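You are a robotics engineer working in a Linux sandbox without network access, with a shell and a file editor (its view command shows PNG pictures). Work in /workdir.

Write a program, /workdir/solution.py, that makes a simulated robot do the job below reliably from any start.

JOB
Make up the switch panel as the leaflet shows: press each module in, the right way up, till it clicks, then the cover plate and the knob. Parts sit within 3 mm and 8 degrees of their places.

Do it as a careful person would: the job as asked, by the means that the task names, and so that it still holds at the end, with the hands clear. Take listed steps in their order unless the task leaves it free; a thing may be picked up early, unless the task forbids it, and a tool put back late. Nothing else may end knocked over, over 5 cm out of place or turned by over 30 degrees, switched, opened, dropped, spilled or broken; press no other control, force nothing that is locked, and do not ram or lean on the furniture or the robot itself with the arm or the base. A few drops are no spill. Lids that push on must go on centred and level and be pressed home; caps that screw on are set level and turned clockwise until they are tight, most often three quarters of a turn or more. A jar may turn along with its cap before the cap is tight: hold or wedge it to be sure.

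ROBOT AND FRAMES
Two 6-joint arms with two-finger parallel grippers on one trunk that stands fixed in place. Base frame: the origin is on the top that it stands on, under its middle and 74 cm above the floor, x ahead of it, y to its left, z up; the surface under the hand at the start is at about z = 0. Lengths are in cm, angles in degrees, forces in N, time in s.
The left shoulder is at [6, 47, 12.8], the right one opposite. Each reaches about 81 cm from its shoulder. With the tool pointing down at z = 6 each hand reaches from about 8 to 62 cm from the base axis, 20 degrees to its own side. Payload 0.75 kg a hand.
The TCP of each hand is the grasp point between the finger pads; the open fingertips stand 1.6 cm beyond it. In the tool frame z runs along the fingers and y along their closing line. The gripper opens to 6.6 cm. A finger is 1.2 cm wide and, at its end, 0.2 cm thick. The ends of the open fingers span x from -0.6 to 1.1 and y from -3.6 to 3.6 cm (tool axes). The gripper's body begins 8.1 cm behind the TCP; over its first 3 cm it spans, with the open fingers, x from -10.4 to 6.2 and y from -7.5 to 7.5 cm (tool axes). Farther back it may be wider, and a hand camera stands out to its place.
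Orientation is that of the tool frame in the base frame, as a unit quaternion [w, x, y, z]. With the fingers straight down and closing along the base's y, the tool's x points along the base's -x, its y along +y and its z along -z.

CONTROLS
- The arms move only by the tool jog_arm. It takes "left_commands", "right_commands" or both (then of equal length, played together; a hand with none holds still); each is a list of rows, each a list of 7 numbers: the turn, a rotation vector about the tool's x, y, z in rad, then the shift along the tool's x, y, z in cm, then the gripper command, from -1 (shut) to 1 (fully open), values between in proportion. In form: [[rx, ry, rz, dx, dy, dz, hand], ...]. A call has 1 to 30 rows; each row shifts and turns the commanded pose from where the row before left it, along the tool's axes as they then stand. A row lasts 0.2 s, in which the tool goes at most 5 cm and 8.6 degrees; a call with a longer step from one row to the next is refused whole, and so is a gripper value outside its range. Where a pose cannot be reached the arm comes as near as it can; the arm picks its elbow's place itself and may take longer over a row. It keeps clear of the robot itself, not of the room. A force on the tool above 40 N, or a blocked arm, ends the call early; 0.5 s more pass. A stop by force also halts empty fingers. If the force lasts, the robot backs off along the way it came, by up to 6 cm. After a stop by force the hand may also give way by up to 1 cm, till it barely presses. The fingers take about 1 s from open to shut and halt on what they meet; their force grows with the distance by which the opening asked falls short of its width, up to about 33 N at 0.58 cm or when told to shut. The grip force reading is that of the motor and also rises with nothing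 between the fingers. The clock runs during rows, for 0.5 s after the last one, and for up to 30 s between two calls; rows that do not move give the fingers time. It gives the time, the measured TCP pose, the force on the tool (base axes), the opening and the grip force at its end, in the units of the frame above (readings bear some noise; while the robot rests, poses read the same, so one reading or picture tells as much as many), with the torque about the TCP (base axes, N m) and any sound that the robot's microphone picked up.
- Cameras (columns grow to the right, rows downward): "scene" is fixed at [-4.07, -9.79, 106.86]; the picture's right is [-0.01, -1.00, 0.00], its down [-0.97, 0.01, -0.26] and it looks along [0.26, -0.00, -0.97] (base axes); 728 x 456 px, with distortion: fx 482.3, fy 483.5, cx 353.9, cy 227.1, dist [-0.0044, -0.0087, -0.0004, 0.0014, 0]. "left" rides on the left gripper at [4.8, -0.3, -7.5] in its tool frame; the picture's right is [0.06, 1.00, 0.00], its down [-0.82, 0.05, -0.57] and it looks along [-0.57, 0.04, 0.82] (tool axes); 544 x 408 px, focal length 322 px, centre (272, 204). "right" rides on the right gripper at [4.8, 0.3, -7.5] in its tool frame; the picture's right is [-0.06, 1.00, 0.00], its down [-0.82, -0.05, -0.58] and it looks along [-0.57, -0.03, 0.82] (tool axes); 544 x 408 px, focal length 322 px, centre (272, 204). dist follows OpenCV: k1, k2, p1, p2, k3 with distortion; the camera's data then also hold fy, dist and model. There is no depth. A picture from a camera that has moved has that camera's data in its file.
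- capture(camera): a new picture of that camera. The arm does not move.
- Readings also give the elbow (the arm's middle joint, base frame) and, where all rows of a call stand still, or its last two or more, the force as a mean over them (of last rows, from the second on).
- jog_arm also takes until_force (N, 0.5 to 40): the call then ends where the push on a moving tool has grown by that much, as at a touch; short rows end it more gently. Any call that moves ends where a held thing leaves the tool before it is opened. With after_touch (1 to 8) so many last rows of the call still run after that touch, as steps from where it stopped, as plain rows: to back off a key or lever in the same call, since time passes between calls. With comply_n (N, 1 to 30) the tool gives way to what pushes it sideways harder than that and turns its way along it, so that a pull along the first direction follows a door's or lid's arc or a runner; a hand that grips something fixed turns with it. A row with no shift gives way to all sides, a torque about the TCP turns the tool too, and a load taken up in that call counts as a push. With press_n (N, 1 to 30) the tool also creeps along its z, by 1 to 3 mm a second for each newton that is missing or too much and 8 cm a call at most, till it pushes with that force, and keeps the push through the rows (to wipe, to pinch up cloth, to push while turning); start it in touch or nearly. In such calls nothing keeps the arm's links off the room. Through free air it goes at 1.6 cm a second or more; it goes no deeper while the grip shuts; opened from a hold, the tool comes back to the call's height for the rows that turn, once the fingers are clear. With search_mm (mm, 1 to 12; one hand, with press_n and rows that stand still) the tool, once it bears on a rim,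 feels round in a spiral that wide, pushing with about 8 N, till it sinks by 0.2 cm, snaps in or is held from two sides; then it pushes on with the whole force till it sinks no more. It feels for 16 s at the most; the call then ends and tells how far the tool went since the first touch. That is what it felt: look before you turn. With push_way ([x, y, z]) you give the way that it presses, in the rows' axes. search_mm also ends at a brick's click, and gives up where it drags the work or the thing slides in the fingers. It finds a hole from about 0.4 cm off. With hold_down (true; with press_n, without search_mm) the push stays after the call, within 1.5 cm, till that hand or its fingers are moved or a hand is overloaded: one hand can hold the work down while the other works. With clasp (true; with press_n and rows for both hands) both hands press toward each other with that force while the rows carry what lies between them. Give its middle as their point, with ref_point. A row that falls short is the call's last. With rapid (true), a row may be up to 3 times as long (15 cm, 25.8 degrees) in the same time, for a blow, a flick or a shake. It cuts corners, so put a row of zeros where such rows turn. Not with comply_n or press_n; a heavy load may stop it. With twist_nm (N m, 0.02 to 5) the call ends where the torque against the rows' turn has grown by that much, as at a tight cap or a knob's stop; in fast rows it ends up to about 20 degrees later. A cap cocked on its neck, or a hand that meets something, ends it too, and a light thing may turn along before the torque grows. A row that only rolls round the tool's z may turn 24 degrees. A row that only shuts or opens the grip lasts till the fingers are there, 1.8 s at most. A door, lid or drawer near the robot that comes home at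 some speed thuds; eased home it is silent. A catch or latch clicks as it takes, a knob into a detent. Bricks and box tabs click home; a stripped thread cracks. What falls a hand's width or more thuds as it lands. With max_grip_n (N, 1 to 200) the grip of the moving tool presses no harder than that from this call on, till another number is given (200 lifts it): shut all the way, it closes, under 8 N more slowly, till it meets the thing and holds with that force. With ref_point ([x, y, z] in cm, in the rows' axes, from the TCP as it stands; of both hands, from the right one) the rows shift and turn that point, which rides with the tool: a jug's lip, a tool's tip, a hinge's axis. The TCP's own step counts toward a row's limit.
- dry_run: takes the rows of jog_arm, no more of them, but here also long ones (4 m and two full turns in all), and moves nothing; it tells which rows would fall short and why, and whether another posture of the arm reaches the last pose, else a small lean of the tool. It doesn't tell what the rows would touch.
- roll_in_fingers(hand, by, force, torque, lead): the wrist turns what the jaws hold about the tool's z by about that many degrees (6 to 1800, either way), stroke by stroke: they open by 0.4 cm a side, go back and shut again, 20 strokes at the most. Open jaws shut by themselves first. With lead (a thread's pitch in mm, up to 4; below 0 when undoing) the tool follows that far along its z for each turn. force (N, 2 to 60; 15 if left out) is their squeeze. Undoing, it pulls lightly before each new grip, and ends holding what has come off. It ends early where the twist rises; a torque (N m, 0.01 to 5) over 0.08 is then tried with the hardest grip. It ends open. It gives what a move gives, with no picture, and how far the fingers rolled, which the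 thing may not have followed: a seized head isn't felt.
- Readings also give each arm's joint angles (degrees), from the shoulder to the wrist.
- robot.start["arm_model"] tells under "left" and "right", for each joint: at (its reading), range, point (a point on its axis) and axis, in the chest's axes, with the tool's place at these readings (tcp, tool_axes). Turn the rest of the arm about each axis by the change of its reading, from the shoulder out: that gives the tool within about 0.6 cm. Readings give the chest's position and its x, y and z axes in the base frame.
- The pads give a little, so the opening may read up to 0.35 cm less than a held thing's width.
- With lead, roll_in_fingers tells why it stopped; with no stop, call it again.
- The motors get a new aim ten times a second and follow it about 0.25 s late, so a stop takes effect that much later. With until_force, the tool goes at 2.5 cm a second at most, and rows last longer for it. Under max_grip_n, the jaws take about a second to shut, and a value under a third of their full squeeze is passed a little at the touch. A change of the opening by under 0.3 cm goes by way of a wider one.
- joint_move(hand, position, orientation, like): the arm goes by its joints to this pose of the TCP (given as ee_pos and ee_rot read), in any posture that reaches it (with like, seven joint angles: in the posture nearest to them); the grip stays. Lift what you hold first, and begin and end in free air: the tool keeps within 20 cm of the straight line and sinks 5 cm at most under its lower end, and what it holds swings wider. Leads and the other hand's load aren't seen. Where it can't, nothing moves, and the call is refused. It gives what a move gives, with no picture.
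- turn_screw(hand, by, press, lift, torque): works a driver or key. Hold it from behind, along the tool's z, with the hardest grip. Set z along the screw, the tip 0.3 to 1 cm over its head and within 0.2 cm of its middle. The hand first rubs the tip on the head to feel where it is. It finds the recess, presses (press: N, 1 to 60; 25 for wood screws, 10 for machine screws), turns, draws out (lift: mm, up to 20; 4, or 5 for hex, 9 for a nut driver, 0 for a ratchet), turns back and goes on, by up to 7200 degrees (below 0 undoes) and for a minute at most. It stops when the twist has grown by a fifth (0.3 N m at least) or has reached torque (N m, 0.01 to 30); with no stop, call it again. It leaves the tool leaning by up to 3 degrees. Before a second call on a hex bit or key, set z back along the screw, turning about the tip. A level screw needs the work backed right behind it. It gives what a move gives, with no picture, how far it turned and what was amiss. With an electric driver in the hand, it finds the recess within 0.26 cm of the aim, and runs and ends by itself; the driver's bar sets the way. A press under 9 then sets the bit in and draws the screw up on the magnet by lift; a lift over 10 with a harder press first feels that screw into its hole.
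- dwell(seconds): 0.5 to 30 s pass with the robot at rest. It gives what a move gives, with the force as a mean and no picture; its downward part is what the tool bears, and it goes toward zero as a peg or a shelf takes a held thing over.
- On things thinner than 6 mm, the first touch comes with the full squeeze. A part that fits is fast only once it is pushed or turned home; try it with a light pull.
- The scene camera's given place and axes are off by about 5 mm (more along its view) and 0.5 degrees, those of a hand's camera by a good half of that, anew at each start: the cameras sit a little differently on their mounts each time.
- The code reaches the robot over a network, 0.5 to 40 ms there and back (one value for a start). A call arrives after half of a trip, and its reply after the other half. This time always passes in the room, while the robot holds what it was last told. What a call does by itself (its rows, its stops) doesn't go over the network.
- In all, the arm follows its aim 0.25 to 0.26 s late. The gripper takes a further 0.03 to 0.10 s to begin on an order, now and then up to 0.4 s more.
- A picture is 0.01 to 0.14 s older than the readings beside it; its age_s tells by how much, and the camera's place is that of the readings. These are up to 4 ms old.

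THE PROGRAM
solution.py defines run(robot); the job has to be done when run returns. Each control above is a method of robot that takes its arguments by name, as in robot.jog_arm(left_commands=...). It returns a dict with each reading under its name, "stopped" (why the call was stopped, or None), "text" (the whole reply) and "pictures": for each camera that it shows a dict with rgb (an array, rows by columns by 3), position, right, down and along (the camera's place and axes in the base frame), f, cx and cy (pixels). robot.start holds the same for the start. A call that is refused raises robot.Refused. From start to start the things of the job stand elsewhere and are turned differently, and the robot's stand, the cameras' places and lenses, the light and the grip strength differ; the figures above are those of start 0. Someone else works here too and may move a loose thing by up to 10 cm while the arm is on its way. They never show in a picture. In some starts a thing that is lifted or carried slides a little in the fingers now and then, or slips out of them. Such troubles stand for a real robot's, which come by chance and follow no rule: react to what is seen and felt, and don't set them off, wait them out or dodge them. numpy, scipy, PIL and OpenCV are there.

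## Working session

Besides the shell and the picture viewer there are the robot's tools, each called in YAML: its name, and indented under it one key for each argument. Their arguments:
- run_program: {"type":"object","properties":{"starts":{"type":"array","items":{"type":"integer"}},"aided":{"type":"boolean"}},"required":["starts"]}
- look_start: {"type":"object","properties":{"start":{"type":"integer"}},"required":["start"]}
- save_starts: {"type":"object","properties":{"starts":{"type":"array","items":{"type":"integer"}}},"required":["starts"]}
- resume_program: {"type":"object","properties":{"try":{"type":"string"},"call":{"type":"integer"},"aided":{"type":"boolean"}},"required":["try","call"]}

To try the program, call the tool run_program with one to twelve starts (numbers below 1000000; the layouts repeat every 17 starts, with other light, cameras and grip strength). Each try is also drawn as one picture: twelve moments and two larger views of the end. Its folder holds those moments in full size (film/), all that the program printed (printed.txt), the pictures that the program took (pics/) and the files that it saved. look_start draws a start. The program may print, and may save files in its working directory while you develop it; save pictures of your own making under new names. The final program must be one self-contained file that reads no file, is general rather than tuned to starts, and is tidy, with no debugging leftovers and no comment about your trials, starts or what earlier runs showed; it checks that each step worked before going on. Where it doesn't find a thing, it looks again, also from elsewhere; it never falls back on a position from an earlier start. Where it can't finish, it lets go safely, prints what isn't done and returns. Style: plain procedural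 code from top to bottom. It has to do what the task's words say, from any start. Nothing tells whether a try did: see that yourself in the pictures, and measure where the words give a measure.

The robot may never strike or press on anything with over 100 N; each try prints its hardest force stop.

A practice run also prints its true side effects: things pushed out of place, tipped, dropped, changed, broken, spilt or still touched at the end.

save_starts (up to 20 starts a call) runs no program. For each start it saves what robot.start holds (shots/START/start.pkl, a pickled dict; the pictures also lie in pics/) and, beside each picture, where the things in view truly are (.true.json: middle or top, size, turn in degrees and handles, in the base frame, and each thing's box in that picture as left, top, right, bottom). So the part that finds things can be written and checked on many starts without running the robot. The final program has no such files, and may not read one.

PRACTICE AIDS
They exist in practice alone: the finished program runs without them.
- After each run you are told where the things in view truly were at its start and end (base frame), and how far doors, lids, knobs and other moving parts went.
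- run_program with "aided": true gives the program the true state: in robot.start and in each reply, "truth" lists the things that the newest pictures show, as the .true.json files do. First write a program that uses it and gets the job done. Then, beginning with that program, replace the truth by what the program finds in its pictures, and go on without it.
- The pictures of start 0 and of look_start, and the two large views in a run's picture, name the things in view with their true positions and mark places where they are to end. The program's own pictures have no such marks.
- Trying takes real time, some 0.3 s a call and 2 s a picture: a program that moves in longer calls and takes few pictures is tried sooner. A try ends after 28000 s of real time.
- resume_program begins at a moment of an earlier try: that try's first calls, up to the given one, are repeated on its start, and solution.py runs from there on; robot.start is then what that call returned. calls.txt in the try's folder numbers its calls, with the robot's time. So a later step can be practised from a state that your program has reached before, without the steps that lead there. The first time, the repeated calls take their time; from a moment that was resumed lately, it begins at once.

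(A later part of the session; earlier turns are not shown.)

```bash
    dip(arm, true_tool(arm)[2, 3] - tool[2, 3] + 0.3)
    if still_holds(job, arm):
        let_go(arm, 1.4)
        job["parts"].append({"kind": held["kind"], "place": place, "blur": 0.1 if held["known"] else 1.0})
        if rise(arm):
            notice_parts(job, look(arm), arm)
    return True


def find_lost(job):
    """Look for a part that has left the fingers or isn't where it was let go."""
    lost, job["lost"], job["upset"] = job["lost"], None, True
    look_at(job, place_of(lost) * (1, 1, 0) + (0, 0, 2))
    survey(job)


# ---------------------------------------------------------------- setting in and pressing home


def sight_target(job, arm, target, sunk=False):
    """Where a pose on the frame lies as the hand's camera now shows it; None if panel or held part don't show."""
    if not still_holds(job, arm):
        return None
    view, held = look(arm), arm["held"]
    if not see_held(arm, view, sunk):
        return None
    return see_panel(job, view, target, held["kind"], [true_tool(arm) @ held["in_hand"]])


def line_up(job, arm, step, target):
    """Hold the part over its target so that the shoulder alone can lower it in. Gives the target as seen, or None."""
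    held, goal = arm["held"], None
    planned = held["in_hand"]
    for attempt in range(6):
        goal = sight_target(job, arm, target)
        if goal is None or norm(gap(held["in_hand"], planned)[:3]) > 8:
            return None
        entering = goal @ moved(z=step["entry"]) @ inverse(held["in_hand"])
        over = swung(arm, entering, step["over"] - step["entry"])
        miss = gap(true_tool(arm) @ held["in_hand"], over @ held["in_hand"])
        trace("miss", miss)
        if max(abs(miss) / step["tolerance"]) < 1.4:
            break
        if norm(miss[3:]) > 0.6 and not glide(arm, over, 1.2):
            return None
        if not settle(arm, over, held["in_hand"][:3, 3], step["tolerance"]):
            return None
    return goal


def set_in(job, arm, step, target):
    """Lower the held part into its place and let go of it. False if it doesn't go in."""
    held, ends = arm["held"], np.array([(0, 0, 0), step["top"]])
    tool = job["frame"] @ target @ moved(z=step["release"]) @ inverse(held["in_hand"])
    goal = line_up(job, arm, step, target) if go_to(job, arm, hover(tool)) else None
    for attempt in range(2):
        if goal is None:
            break
        dip(arm, (inverse(goal) @ true_tool(arm) @ held["in_hand"])[2, 3] - step["release"] + 0.1)
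        goal = sight_target(job, arm, target, sunk=True)
        if goal is not None:
            miss = carry(inverse(goal) @ true_tool(arm) @ held["in_hand"], ends) - ends
            trace("lowered", miss.ravel(), six(inverse(goal) @ true_tool(arm) @ held["in_hand"])[:3])
            if abs(miss[:, :2]).max() > 0.45:
                break
            if miss[0, 2] < step["caught"]:
                let_go(arm, 0.6)
                return True
    return False


def see_set(job, view, step, target):
    """The target and the pose of the part that has been set in there, as a picture shows them.

    The pose is None if the part doesn't show there.
    """
    kind, goal = step["kind"], job["frame"] @ target
    seen = see_panel(job, view, target, kind, [goal, goal @ moved(z=step["entry"])])
    goal = goal if seen is None else seen
    tilts = {"cover": ((0, 0, 0), (0, 3, 0), (0, -3, 0)), "knob": ((0, 0, 0),)}.get(kind, ((0, 0, 0), (7, 0, 0), (-7, 0, 0)))
    slack = (2, 2, 0.01 if kind == "knob" else 2, *2 * [0.4 if kind == "cover" else 0.1], 0.5)
    fits = [fit_edges(view, FACES[kind], goal @ pose(tilt, (0, 0, z)), goal, slack, view["free"], reaches=(8, 6, 4, 3, 2))
            for z in np.linspace(0, step["entry"], 5) for tilt in tilts]
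    place, share = max(fits, key=lambda fit: fit[1])
    trace("lies", share, six(inverse(goal) @ place))
    return goal, place if share > 0.55 else None


def press(arm, spot, opening, forces, slides=()):
    """Press straight down on a spot with the fingertips, harder and harder till something snaps.

    The fingertips then rub through the given slides, with the last force.
    """
    tool, snaps = true_tool(arm), arm["sounds"].count("snap")
    tool[:3, 3] += spot + (0, 0, 0.6) - carry(tool, TIP)
    down = (-tool[2, :3]).tolist()
    going = (set_opening(arm, opening) and glide(arm, moved(z=RISE - 0.6) @ tool, 2.0) and glide(arm, tool, 1.0)
             and settle(arm, tool, TIP, ROUGH * (2, 2, 2, 1, 1, 1.5)))
    for force in forces:
        if going and arm["sounds"].count("snap") == snaps:
            going = send(arm, [arm["aim"]] * 7, press_n=force, push_way=down)
            trace("press", force, carry(true_tool(arm), TIP) - spot)
    if going and len(slides):
        arm["aim"], touching = resting_aim(arm), true_tool(arm)
        follow(arm, [moved(*slide) @ touching for slide in slides], press_n=forces[-1], push_way=down)
        trace("rubbed", carry(true_tool(arm), TIP) - spot)
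    arm["aim"] = arm["q"].copy()
    glide(arm, moved(z=RISE + 1) @ true_tool(arm), 1.5, 0.0)
    reset_aim(arm)


def come_over(job, step, target, opening):
    """Bring the hand that can best press on a part over its place. Gives the arm, or None."""
    for attempt in range(3):
        arm, tool = press_pose(job, carry(job["frame"] @ target, step["top"]), step["spread"])
        if arm is None or go_to(job, arm, hover(tool), opening):
            return arm
        job["failed"].append(tool)
    return None


def press_home(job, step, target):
    """Press a part that has been set in till it has snapped and sits flush. False if it doesn't, or isn't there.

    A cover plate that rides on the modules is first slid off them.
    """
    kind, presses = step["kind"], 0
    for attempt in range(8):
        arm = come_over(job, step, target, 5)
        view = arm and look(arm)
        goal, place = see_set(job, view, step, target) if arm else (None, None)
        if place is None:
            break
        offset = inverse(goal) @ place
        if offset[2, 3] < 0.25 and "snap" in job["sounds"]:
            return True
        if presses and kind not in ("cover", "knob"):
            seen, turn, clear = read_face(view, view["free"], shape_of(kind), place)
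            part = {"kind": seen, "place": turn, "blur": 0.03}
            if clear > 0.1 and not agrees(part, {"kind": kind, "place": place}):
                job["parts"].append(part)
                return False
        if presses == 4:
            return offset[2, 3] < 0.15
        if kind == "cover" and carry(offset, np.vstack(BODIES[kind]) * (1, 1, 0))[:, 2].max() > 0.7:
            back = (goal - place)[:3, 3] * (1, 1, 0)
            slides = [back * share for share in (0.3, 0.6, 1)] + list(back + np.tile(disc(0.3, 0, count=10), (2, 1)))
            press(arm, carry(place, step["top"]), 0, (3, 4), slides)
        else:
            presses += 1
            press(arm, carry(place, step["top"]), step["spread"], (8, 14, 20, 26, 30, 30))
    job["lost"] = {"kind": kind, "place": job["frame"] @ target}
    return False


def press_again(job, steps):
    """A pop tells that a catch has let go, which doesn't show: press all that is in once more, till none pops."""
    for attempt in range(4):
        if not job["popped"] and "pop" not in job["sounds"]:
            return True
        job["popped"] = False
        job["sounds"].clear()
        for step in [step for step in steps if step["done"]]:
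            arm = come_over(job, step, step["targets"][0], step["spread"])
            if arm:
                press(arm, carry(job["frame"] @ step["targets"][0], step["top"]), step["spread"], (12, 24))
    return False


# ---------------------------------------------------------------- the job

TRIES = 24


def list_steps(job):
    """For each part in turn: its targets on the frame, the spot to press on, and how exactly to line it up.

    The heights over the target tell where it is lined up (over), where it meets its place (entry),
    how far it is lowered (release) and how far it must have come to be let go (caught).
    """
    steps = []
    for slot in job["slots"]:
        turns = (0, 180) if slot["kind"] in ("blank", "amber") else (0,)
        top = SOLIDS[slot["kind"]][2 if slot["kind"] in ("plain", "red", "amber") else 1][0][:, 2].max()
        steps.append({"kind": slot["kind"], "slot": slot, "targets": [seat(slot) @ turned(z=turn) for turn in turns],
                      "over": 3.8, "entry": 2.5, "caught": 1.95, "release": 1.4, "clear": 1.4, "top": (0, 0, top),
                      "tolerance": np.array([1.2, 1.2, 1.0, 0.06, 0.06, 0.25])})
    steps.append({"kind": "cover", "targets": [np.eye(4), turned(z=180)],
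                  "over": 1.9, "entry": 0.85, "caught": 1.4, "release": 0.5, "clear": 1.5, "top": (0, 0, 0.8),
                  "tolerance": np.array([0.6, 0.6, 0.25, 0.05, 0.05, 0.25])})
    regulator = next(seat(slot) for slot in job["slots"] if slot["kind"] == "regulator") @ moved(z=FACE_HEIGHT)
    steps.append({"kind": "knob", "targets": [regulator @ turned(z=turn) for turn in range(0, 360, 30)],
                  "over": 1.9, "entry": 1.1, "caught": 0.85, "release": 0.45, "clear": 0.7, "top": (0, 0, 1.6),
                  "tolerance": np.array([1.5, 1.5, 20, 0.04, 0.04, 0.25])})
    return [dict(step, done=False, tries=0, spread=2.0 * (step["kind"] == "regulator")) for step in steps]


def astray(job, part):
    """Whether a loose part lies on its side, or on the panel."""
    x, y, _ = carry(inverse(job["frame"]), place_of(part))
    return part["kind"] != "cover" and (not upright(part["place"]) or abs(x) < 12.5 and abs(y) < 10)


def choose_move(job, step):
    """The next move for the held part, else for a part that has gone astray, else for a part of the step's kind."""
    goals = [job["frame"] @ target @ moved(z=step["clear"]) for target in step["targets"]]
    for arm in job["arms"]:
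        if arm["held"]:
            wanted = arm["held"]["known"] and arm["held"]["kind"] == step["kind"]
            return wanted and best_plan(job, [arm["held"]], goals, arm) or best_plan(job, [arm["held"]], [], arm)
    return (step["tries"] < TRIES / 2 and best_plan(job, [part for part in job["parts"] if astray(job, part)], [])
            or best_plan(job, [part for part in job["parts"] if part["kind"] == step["kind"] and not astray(job, part)], goals))


def do_step(job, step):
    """Fetch a part of the step's kind, set it in and press it home. False if that doesn't come off."""
    job["looked"], step["tries"] = [], 0
    while step["tries"] < TRIES:
        holding = any([still_holds(job, arm) for arm in job["arms"]])
        if job["lost"]:
            find_lost(job)
        move = choose_move(job, step)
        if not move:
            if holding or not look_further(job, step["kind"]):
                return False
            continue
        arm, grip, part = move["arm"], move["grip"], move["part"]
        trace("plan", part["kind"], move["cost"], arm["hand"], "held" if holding else part["place"][:2, 3], grip["width"],
              six(grip["tool"] @ turned(y=180)), move["end"][:3, 3], move["goal"])
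        step["tries"] += 1
        if not holding:
            if not pick(job, arm, part, grip):
                job["failed"].append(part["place"] @ grip["tool"])
        elif move["goal"] is None:
            if not put_down(job, arm, move["end"]):
                job["failed"].append(move["end"] @ grip["tool"])
        else:
            target = step["targets"][move["goal"]]
            job["popped"] |= "pop" in job["sounds"]
            job["sounds"].clear()
            if not set_in(job, arm, step, target):
                job["failed"].append(move["end"] @ grip["tool"])
            elif press_home(job, step, target):
                job["upset"] = any(astray(job, part) for part in job["parts"])
                return True
    return False


def find_frame(job):
    """Find the panel's frame and the leaflet from above, with the arms drawn aside. False if they don't show."""
    for swing in (0, -45, 45):
        for arm in job["arms"]:
            aside = pose((0, 0, arm["side"] * swing), shoulder(arm) * (1, 1, 0)) @ pose((0, 180, 0), (25, 0, 27))
            near = drawn_in(arm, true_tool(arm), 25, 27)
            follow(arm, sweep(arm, true_tool(arm), near) + sweep(arm, near, aside))
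        view = look_from_above(job)
        score, frame = match_plate(view, view["free"], FRAME_TOP, frame_weights, range(-141, -38, 3))
        frame, share = fit_edges(view, SOLIDS["frame"][:1], frame, frame, (0.01, 0.01, 3, 1, 1, 0.01), view["free"], reaches=(4, 3, 2))
        trace("frame", score, share, six(frame))
        if score > 0.25 and share > 0.6:
            job.update(frame=frame, frame_in_scene=frame, leaflet=find_leaflet(view, view["free"], frame))
            return True
    return False


def begin(robot):
    """Find the panel, calibrate both arms on it and note the loose parts. None if the panel doesn't show."""
    sounds = []
    job = {"robot": robot, "arms": [make_arm(robot, hand, sounds) for hand in ("left", "right")], "sounds": sounds,
           "slots": [dict(slot, home=False) for slot in leaflet_slots()], "cover_home": False, "parts": [], "rests": [],
           "frame": np.eye(4), "frame_in_scene": np.eye(4), "failed": [], "looked": [], "lost": None, "upset": False,
           "popped": False}
    for arm in job["arms"]:
        reset_aim(arm)
    if not find_frame(job):
        return None
    for arm in job["arms"]:
        if not calibrate(job, arm):
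            calibrate(job, arm)
        trace("errors", arm["errors"], six(job["frame"]))
    job["leaflet"] = moved(*gap(job["frame"], job["frame_in_scene"])[3:]) @ job["leaflet"]
    survey(job)
    return job


def finish(job):
    """Put down what is still held and draw both hands back."""
    for arm in job["arms"]:
        for attempt in range(4):
            move = still_holds(job, arm) and best_plan(job, [arm["held"]], [], arm)
            if move and not put_down(job, arm, move["end"]):
                job["failed"].append(move["end"] @ move["grip"]["tool"])
    for arm in job["arms"]:
        park(job, arm)


def run(robot):
    job = begin(robot)
    if job is None:
        print("Nothing is done: the panel's frame was not found.")
        return
    steps, fast = list_steps(job), True
    for stage in (steps[:-2], steps[-2:-1], steps[-1:]):
        for step in stage + stage:
            if not step["done"]:
                trace("STEP", step["kind"])
                step["done"] = do_step(job, step)
                step.get("slot", {})["home"] = step["done"]
        job["cover_home"] = steps[-2]["done"]
        fast = press_again(job, steps)
        if not all(step["done"] for step in stage):
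            break
    finish(job)
    undone = [step["kind"] for step in steps if not step["done"]]
    if undone:
        print("Not done:", ", ".join(undone))
    if not fast:
        print("A catch keeps letting go; not all parts may be fast.")
E
python3 - <<'E'
import os; os.chdir('/workdir')
p='src/c_vision.py'; s=open(p).read()
s=s.replace('''            best = (float(scores.max()), moved(*offsets[scores.argmax(), 0]) @ turned(z=yaw))
    return best
''','''            best = (float(scores.max()), moved(*offsets[scores.argmax(), 0]) @ turned(z=yaw))
    return best[1]
''')
open(p,'w').write(s)
s=open('t17.py').read()
s=s.replace("make_arm(r,h)","make_arm(r,h,[])").replace("class R: pass","class R:\n    Refused=KeyError\n    def dry_run(s,**k): N[0]+=1; return {'text':'ok'}\nN=[0]")
s=s.replace("c,a,g,end,p=best_plan(job,P,goals); job","m=best_plan(job,P,goals) or dict(cost=0,arm=None,grip=0,end=0,part=P[0],goal=0); c,a,g,end,p=[m[k] for k in ('cost','arm','grip','end','part')]; job").replace("any(end is g for g in goals)","m['goal'] is not None").replace("f'{time.time()-t:.0f}s',","f'{time.time()-t:.0f}s',N[0],")
open('t17.py','w').write(s)
E
(python3 t17.py 0 1 2 3 4 5 6 7 8 > o1.txt & python3 t17.py 9 10 11 12 13 14 15 16 > o2.txt; wait); cat o1.txt o2.txt
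```

```text
0 1s 7 l0/0 l0/0 r0/0 l2/8 r0/0 l4/16 l7/8R10,-8 l0/0 r7/8x r0/0 l1/8 l3/8 l4/16 r0/0 l6/0R12,0
1 2s 33 l0/0 l1/0 r1/0 l3/16 r0/0 l4/16 r7/16 l0/0 r4/8x r0/0 l1/8 r1/8 l9/16R8,-12 r0/0 l6/0R12,0
2 1s 36 l0/0 l0/0 r0/0 l2/8 r1/0 l4/16 l6/24 l0/0 r0/0 l0/0 l1/8 r2/0 l7/8R10,-8 r0/0 l6/0R12,0
3 0s 46 l0/0 l0/0 l1/0 r3/16 l0/0 l0/0 l1/8 l0/0 r3/16 l0/0 l0/0 r1/0 l0/0 r1/8 l2/15
4 2s 49 l0/0 l0/0 r0/0 l2/8 r0/0 l4/16 l8/0R12,0 l0/0 r2/8 r1/0 l1/8 r4/8 l6/0R12,0 r0/0 l6/0R12,0
5 1s 50 r0/0 r1/0 l5/0R18,2 l6/8R18,2 r0/0 r3/16 r2/8 l3/16 r0/0 r0/0 r1/8 r1/0 l5/0R20,4 r0/0 l5/0R20,4
6 2s 56 r0/0 r0/0 l6/24 l7/16R14,-10 r0/0 r1/8 r2/0 l1/8 r2/8 r0/0 r2/8 r4/0x l25/48R4,-14 r0/0 l6/0R12,0
7 1s 60 r0/0 r1/0 l3/16 l4/16 r0/0 r6/24 l6/0R12,0 l0/0 l1/8 l3/16 r2/8 l6/0R12,0 r0/0 l6/0R12,0
8 3s 157 l1/8 l1/8 l3/16 r9/16x r1/0 l6/0R22,8 l6/0R22,8 l0/0 r0/0 l8/8R16,10 r2/8 r8/16x l7/0R16,10 r0/0 l7/0R10,12
9 1s 4 l0/0 r1/8 l1/8 l11/24x r2/8 l3/16 l6/0R12,0 l0/0 r0/0 l1/0 l1/8 r4/8x l4/16 r0/0 l6/0R12,0
10 1s 6 l0/0 l0/0 r0/0 r3/0 r1/0 l4/16 r7/24 l0/0 r0/0 l0/0 l1/8 r6/16 l5/16 r0/0 l6/0R12,0
11 1s 15 l0/0 l1/0 l1/0 r2/8 l0/0 l0/0 l4/8 l0/0 r3/16 r4/16 l0/0 r6/24 l0/0 r1/8 l2/15
12 1s 35 l0/0 l2/8 r2/8 l5/8 l0/0 l4/0 l5/16 l0/0 r6/16 r4/16 l1/0 r5/24 l4/8 r0/8 l0/0
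13 2s 53 l0/0 r1/0 l3/0 r5/8 r0/0 l3/16 l5/24 l0/0 r0/0 l0/0 l1/8 r2/8 l9/0R8,16 r0/0 l7/30
14 0s 54 l0/0 l1/0 l3/8 r3/16 l0/0 l0/0 l2/8 l0/0 l4/16 l3/0 l0/0 r0/0 l0/0 r2/8 l1/0
15 1s 66 l0/0 l0/0 l0/0 r2/16 l0/0 l0/0 l1/8 l0/0 r3/16 r3/16 l0/0 r4/0x l1/0 r1/8 l7/30
16 2s 87 l0/0 l0/0 r0/0 l7/8R12,0 r0/0 l4/16 r1/8 l1/0 r4/16 l0/0 l1/8 r6/8x l4/16 r0/0 l7/30
```

```bash
cd /workdir && ls && wc -l src/*.py harness.py resume.py build.sh && cat build.sh && cat harness.py && cat resume.py
```

```text
__pycache__
build.sh
core1.py
dev.py
dryR.npy
exp.py
faces.pkl
fits4.pkl
harness.py
kin0.py
mos.py
o1.txt
o2.txt
p007.pkl
pan.pkl
pics
plot.py
resume.py
runs
shots
solution.py
src
src_011
src_014
src_old
start0
t1.py
t10.py
t11.py
t12.py
t13.py
t14.py
t15.py
t16.py
t17.py
t18.py
t19.py
t2.py
t20.py
t21.py
t22.py
t23.py
t24.py
t25.py
t26.py
t27.py
t28.py
t29.py
t3.py
t30.py
t31.py
t32.py
t33.py
t34.py
t35.py
t36.py
t37.py
t4.py
t5.py
t6.py
t7.py
t8.py
t9.py
v
vis0.py
x1.py
x2.py
x3.py
   65 src/a_base.py
   87 src/b_parts.py
  436 src/c_vision.py
  215 src/d_arm.py
  157 src/e_room.py
  232 src/f_look.py
  163 src/g_plan.py
  427 src/h_job.py
   40 harness.py
   16 resume.py
    1 build.sh
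 1839 total
cd /workdir; cat src/[a-y]_*.py harness.py > solution.py; python3 -m py_compile solution.py; wc -l solution.py


# ---- practice harness
import pickle as _pickle, time as _time, traceback as _tb
np.set_printoptions(precision=2, suppress=True, linewidth=220)
_LOG, _STATE = [], {"t": 0.0, "n": 0}
_KNOWN = ("stopped", "text", "time_s", "pictures", "truth", "chest", "left_", "right_", "left j", "right j")
def extras(reply):
    return {k: v for k, v in reply.items() if not k.startswith(_KNOWN) or k == "stopped" and v}
def trace(*a):
    line = f"{_STATE['n']:4d} {_STATE['t']:6.1f} " + " ".join(f"{x:.2f}" if isinstance(x, float) else str(x) for x in a)
    open("trace.txt", "a").write(line + "\n")
class _Robot:
    def __init__(self, robot): self._r = robot; self.start = robot.start; self.Refused = robot.Refused
    def __getattr__(self, name):
        def call(**k):
            r = getattr(self._r, name)(**k); _STATE["n"] += 1; _STATE["t"] = r.get("time_s", _STATE["t"]); _STATE["last"] = r
            if r.get("stopped"): trace("STOPPED", name, r["stopped"])
            if name != "capture" and extras(r): trace("extra", extras(r))
            return r
        return call
_look, _follow, _run, _begin, _above = look, follow, run, begin, look_from_above
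def _keep(view, **k):
    job = _STATE.get("job")
    _LOG.append(dict(k, tag="view", n=_STATE["n"], truth=_STATE["last"].get("truth"), rgb=cv2.imencode(".png", view["rgb"].astype(np.uint8))[1], free=cv2.imencode(".png", (view["free"] * 255).astype(np.uint8))[1],
        cam={key: view[key] for key in ("f", "fy", "cx", "cy", "dist", "place") if key in view},
        job=job and _pickle.dumps({key: v for key, v in job.items() if key not in ("robot", "arms")}), arms=job and _pickle.dumps([{key: v for key, v in a.items() if key not in ("robot", "reply")} for a in job["arms"]])))
    return view
def look(arm): return _keep(_look(arm), hand=arm["hand"])
def look_from_above(job, *a, **k): _STATE["job"] = job; return _keep(_above(job, *a, **k), hand=None)
def follow(arm, path, learn=0.0, **k):
    q0, learned, known = arm["q"].copy(), arm["learned"].copy(), arm["aim_known"]; ok = _follow(arm, path, learn, **k); h = arm["hand"]
    _LOG.append(dict(tag="move", n=_STATE["n"], hand=h, q0=q0, q=arm["q"].copy(), aim=arm["aim"].copy(), path=[angles(arm, t) - arm["errors"][:6] for t in path], learn=learn, learned=learned, ok=ok, known=known, k=k, held=bool(arm["held"]), force=arm["reply"][h + "_force"], moment=arm["reply"][h + "_moment"]))
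    return ok
def run(robot):
    t = _time.time(); c = _time.process_time()
    try: _run(_Robot(robot))
    except Exception: print(_tb.format_exc()); trace(_tb.format_exc())
    finally:
        _pickle.dump(_LOG, open("log.pkl", "wb")); print(f"wall {_time.time() - t:.0f} cpu {_time.process_time() - c:.0f} sim {_STATE['t']:.0f} calls {_STATE['n']}")
import sys,pickle,base64,subprocess
run,n=sys.argv[1],int(sys.argv[2]); subprocess.run(['bash','build.sh'])
e=[e for e in pickle.load(open(f'runs/{run}/log.pkl','rb')) if e['tag']=='view' and e['n']==n][0]
blob=base64.b64encode(pickle.dumps((e['job'],e['arms']))).decode()
open('solution.py','a').write(f'''
import base64
_steps=list_steps
def begin(robot):
    j,a=_pickle.loads(base64.b64decode("{blob}")); job=_pickle.loads(j); job["robot"]=robot; job["arms"]=_pickle.loads(a)
    for arm in job["arms"]: arm["robot"]=robot; arm.setdefault("heard","")
    _STATE["job"]=job; _STATE["n"]={n}
    for arm in job["arms"]: send(arm,[arm["aim"]])
    return job
def list_steps(job):
    return [s for s in _steps(job) if not ("slot" in s and s["slot"]["home"] or s["kind"]=="cover" and job["cover_home"])]
'''+(open(sys.argv[3]).read() if len(sys.argv)>3 else ''))
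```

```bash
cd /workdir && cat src/a_base.py src/b_parts.py
```

```text
"""Make up the switch panel: press in the thirteen modules, then the cover plate and the knob.

Lengths are in cm and angles in degrees. A pose is a 4 x 4 matrix. The frame of a part has its origin
under the part's middle, y toward the top of the leaflet and z out of its face.
"""
import itertools
import re

import cv2
import numpy as np
from scipy.optimize import least_squares
from scipy.spatial import ConvexHull
from scipy.spatial.transform import Rotation

# ---------------------------------------------------------------- poses


def pose(turn=(0, 0, 0), shift=(0, 0, 0)):
    """Pose from a rotation vector in degrees and a shift."""
    result = np.eye(4)
    result[:3, :3] = cv2.Rodrigues(np.radians(np.asarray(turn, float)))[0]
    result[:3, 3] = shift
    return result


def moved(x=0.0, y=0.0, z=0.0):
    return pose(shift=(x, y, z))


def turned(x=0.0, y=0.0, z=0.0):
    return pose(turn=(x, y, z))


def inverse(a):
    result = np.eye(4)
    result[:3, :3] = a[:3, :3].T
    result[:3, 3] = -a[:3, :3].T @ a[:3, 3]
    return result


def carry(a, points):
    return np.asarray(points, float) @ a[:3, :3].T + a[:3, 3]


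def six(a):
    """Rotation vector in degrees and shift of a pose."""
    return np.r_[Rotation.from_matrix(a[:3, :3]).as_rotvec(degrees=True), a[:3, 3]]


def gap(a, b):
    """Turn and shift from b to a along the outer axes."""
    return np.r_[six(a @ inverse(b))[:3], a[:3, 3] - b[:3, 3]]


def heading(a):
    return np.degrees(np.arctan2(a[1, 0], a[0, 0]))


def norm(vector):
    return float(np.linalg.norm(vector))


def without(items, item):
    return [other for other in items if other is not item]


# ---------------------------------------------------------------- the parts, as lists of convex solids

PITCH = 2.25
ROW_Y = 3.65
FRAME_TOP = 5.15
FRAME_HALF = (10.08, 7.475)
BODY_HEIGHT = 2.2
FACE_HEIGHT = 3.05
LEAFLET_ROWS = (("plain", "plain", "plain", "plain", "red", "blank", "regulator"),
                ("charger", "amber", "red", "socket", "red", "socket"))
COVER_BARS = ((10.37, 1.32, 0, 0), (10.37, 0.895, 0, 6.875), (10.37, 0.895, 0, -6.875), (0.645, 7.77, 9.725, 0),
              (0.645, 7.77, -9.725, 0))
WIDE = ("socket", "regulator")
SHADE = {"white": 1.0, "grey": 0.7, "knob": 0.55, "rim": 0.75, "amber": 0.6, "red": 0.4, "slot": 0.4,
         "dark": 0.3, "black": 0.3, "mark": 0.25, None: 0.5}
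TINT = {"white": (1, 1, 1), "knob": (0.72, 0.72, 0.72), "rim": (0.9, 0.9, 0.9), "amber": (0.95, 0.62, 0.22),
        "red": (0.8, 0.25, 0.27), "black": (0.36, 0.36, 0.36), "mark": (0.28, 0.28, 0.28)}


def slab(half_x, half_y, z, x=0.0, y=0.0, slope=0.0):
    corners = np.array([(-1, -1), (1, -1), (1, 1), (-1, 1)]) * (half_x, half_y) + (x, y)
    return np.c_[corners, z + slope * corners[:, 1]]


def disc(radius, z, x=0.0, y=0.0, count=16):
    angles = np.arange(count) * 2 * np.pi / count
    return np.c_[x + radius * np.cos(angles), y + radius * np.sin(angles), np.full(count, z)]


def half_width(kind):
    return PITCH * (1 if kind in WIDE else 0.5)


def module_solids(kind):
    half, top = half_width(kind), FACE_HEIGHT
    body = np.vstack([slab(half - 0.325, 1.6, 0), slab(half - 0.125, 1.8, 0.25), slab(half - 0.125, 1.8, BODY_HEIGHT)])
    plate = np.vstack([slab(half - 0.09, 2.18, BODY_HEIGHT), slab(half - 0.025, 2.245, BODY_HEIGHT + 0.07),
                       slab(half - 0.025, 2.245, top - 0.07), slab(half - 0.09, 2.18, top)])
    solids = [(body, "dark"), (plate, "black" if kind == "charger" else "white")]
    if kind in ("plain", "red"):
        solids.append((np.vstack([slab(0.9, 1.95, top), slab(0.9, 1.95, top + 0.27, slope=0.095)]), "white"))
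    if kind == "plain":
        solids.append((slab(0.5, 0.12, top + 0.28, y=-1.53, slope=0.095), "mark"))
    if kind == "red":
        solids.append((np.vstack([slab(0.55, 0.38, top + 0.15, y=-1.27), slab(0.55, 0.38, top + 0.5, y=-1.27)]), "red"))
    if kind == "amber":
        solids.append((np.vstack([slab(0.69, 1.27, top), slab(0.64, 1.22, top + 0.4)]), "amber"))
    if kind == "charger":
        for y, half_x, half_y in ((0.97, 0.73, 0.3), (-0.55, 0.48, 0.19)):
            solids += [(slab(half_x, half_y, top, y=y), "rim"), (slab(half_x - 0.12, half_y - 0.11, top, y=y), "mark")]
    if kind == "socket":
        for x, y, radius in ((0, 1.25, 0.42), (-1.07, -0.62, 0.3), (1.07, -0.62, 0.3), (-0.89, -1.37, 0.24),
                             (0.89, -1.37, 0.24)):
            solids.append((disc(radius, top, x, y), "mark"))
    if kind == "regulator":
        for step, angle in enumerate(np.radians([200, 145, 90, 35, -20])):
            solids.append((disc(0.07 + 0.033 * step, top, 1.8 * np.cos(angle), 1.8 * np.sin(angle), 8), "mark"))
        solids.append((np.vstack([disc(0.3, top), disc(0.3, top + 1.1)]), "knob"))
    return solids


def leaflet_slots():
    """Kind and place on the frame's top of each module, in the leaflet's order."""
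    slots = []
    for row, y in zip(LEAFLET_ROWS, (ROW_Y, -ROW_Y)):
        x = -4 * PITCH
        for kind in row:
            slots.append({"kind": kind, "x": x + half_width(kind), "y": y})
            x += 2 * half_width(kind)
    return slots


def seat(slot):
    """Pose on the frame of a module that is home in its slot."""
    return moved(slot["x"], slot["y"], -BODY_HEIGHT)


SOLIDS = {kind: module_solids(kind) for row in LEAFLET_ROWS for kind in row}
SOLIDS["knob"] = [(np.vstack([disc(1.18, 0, count=20), disc(1.18, 1.6, count=20)]), "knob")]
SOLIDS["cover"] = [(slab(half_x, half_y, 0.8, x, y), "white") for half_x, half_y, x, y in COVER_BARS]
SOLIDS["frame"] = [(slab(*FRAME_HALF, 0), "grey")] + [
    (slab(half_width(slot["kind"]) - 0.063, 1.868, 0, slot["x"], slot["y"]), "slot") for slot in leaflet_slots()]

BODIES = {kind: [np.vstack([points for points, _ in solids])] for kind, solids in SOLIDS.items()}
BODIES["cover"] = [np.vstack([top, top * (1, 1, 0)]) for top, _ in SOLIDS["cover"]]
FACES = {kind: solids[1:] if solids[0][1] == "dark" else solids for kind, solids in SOLIDS.items()}
```

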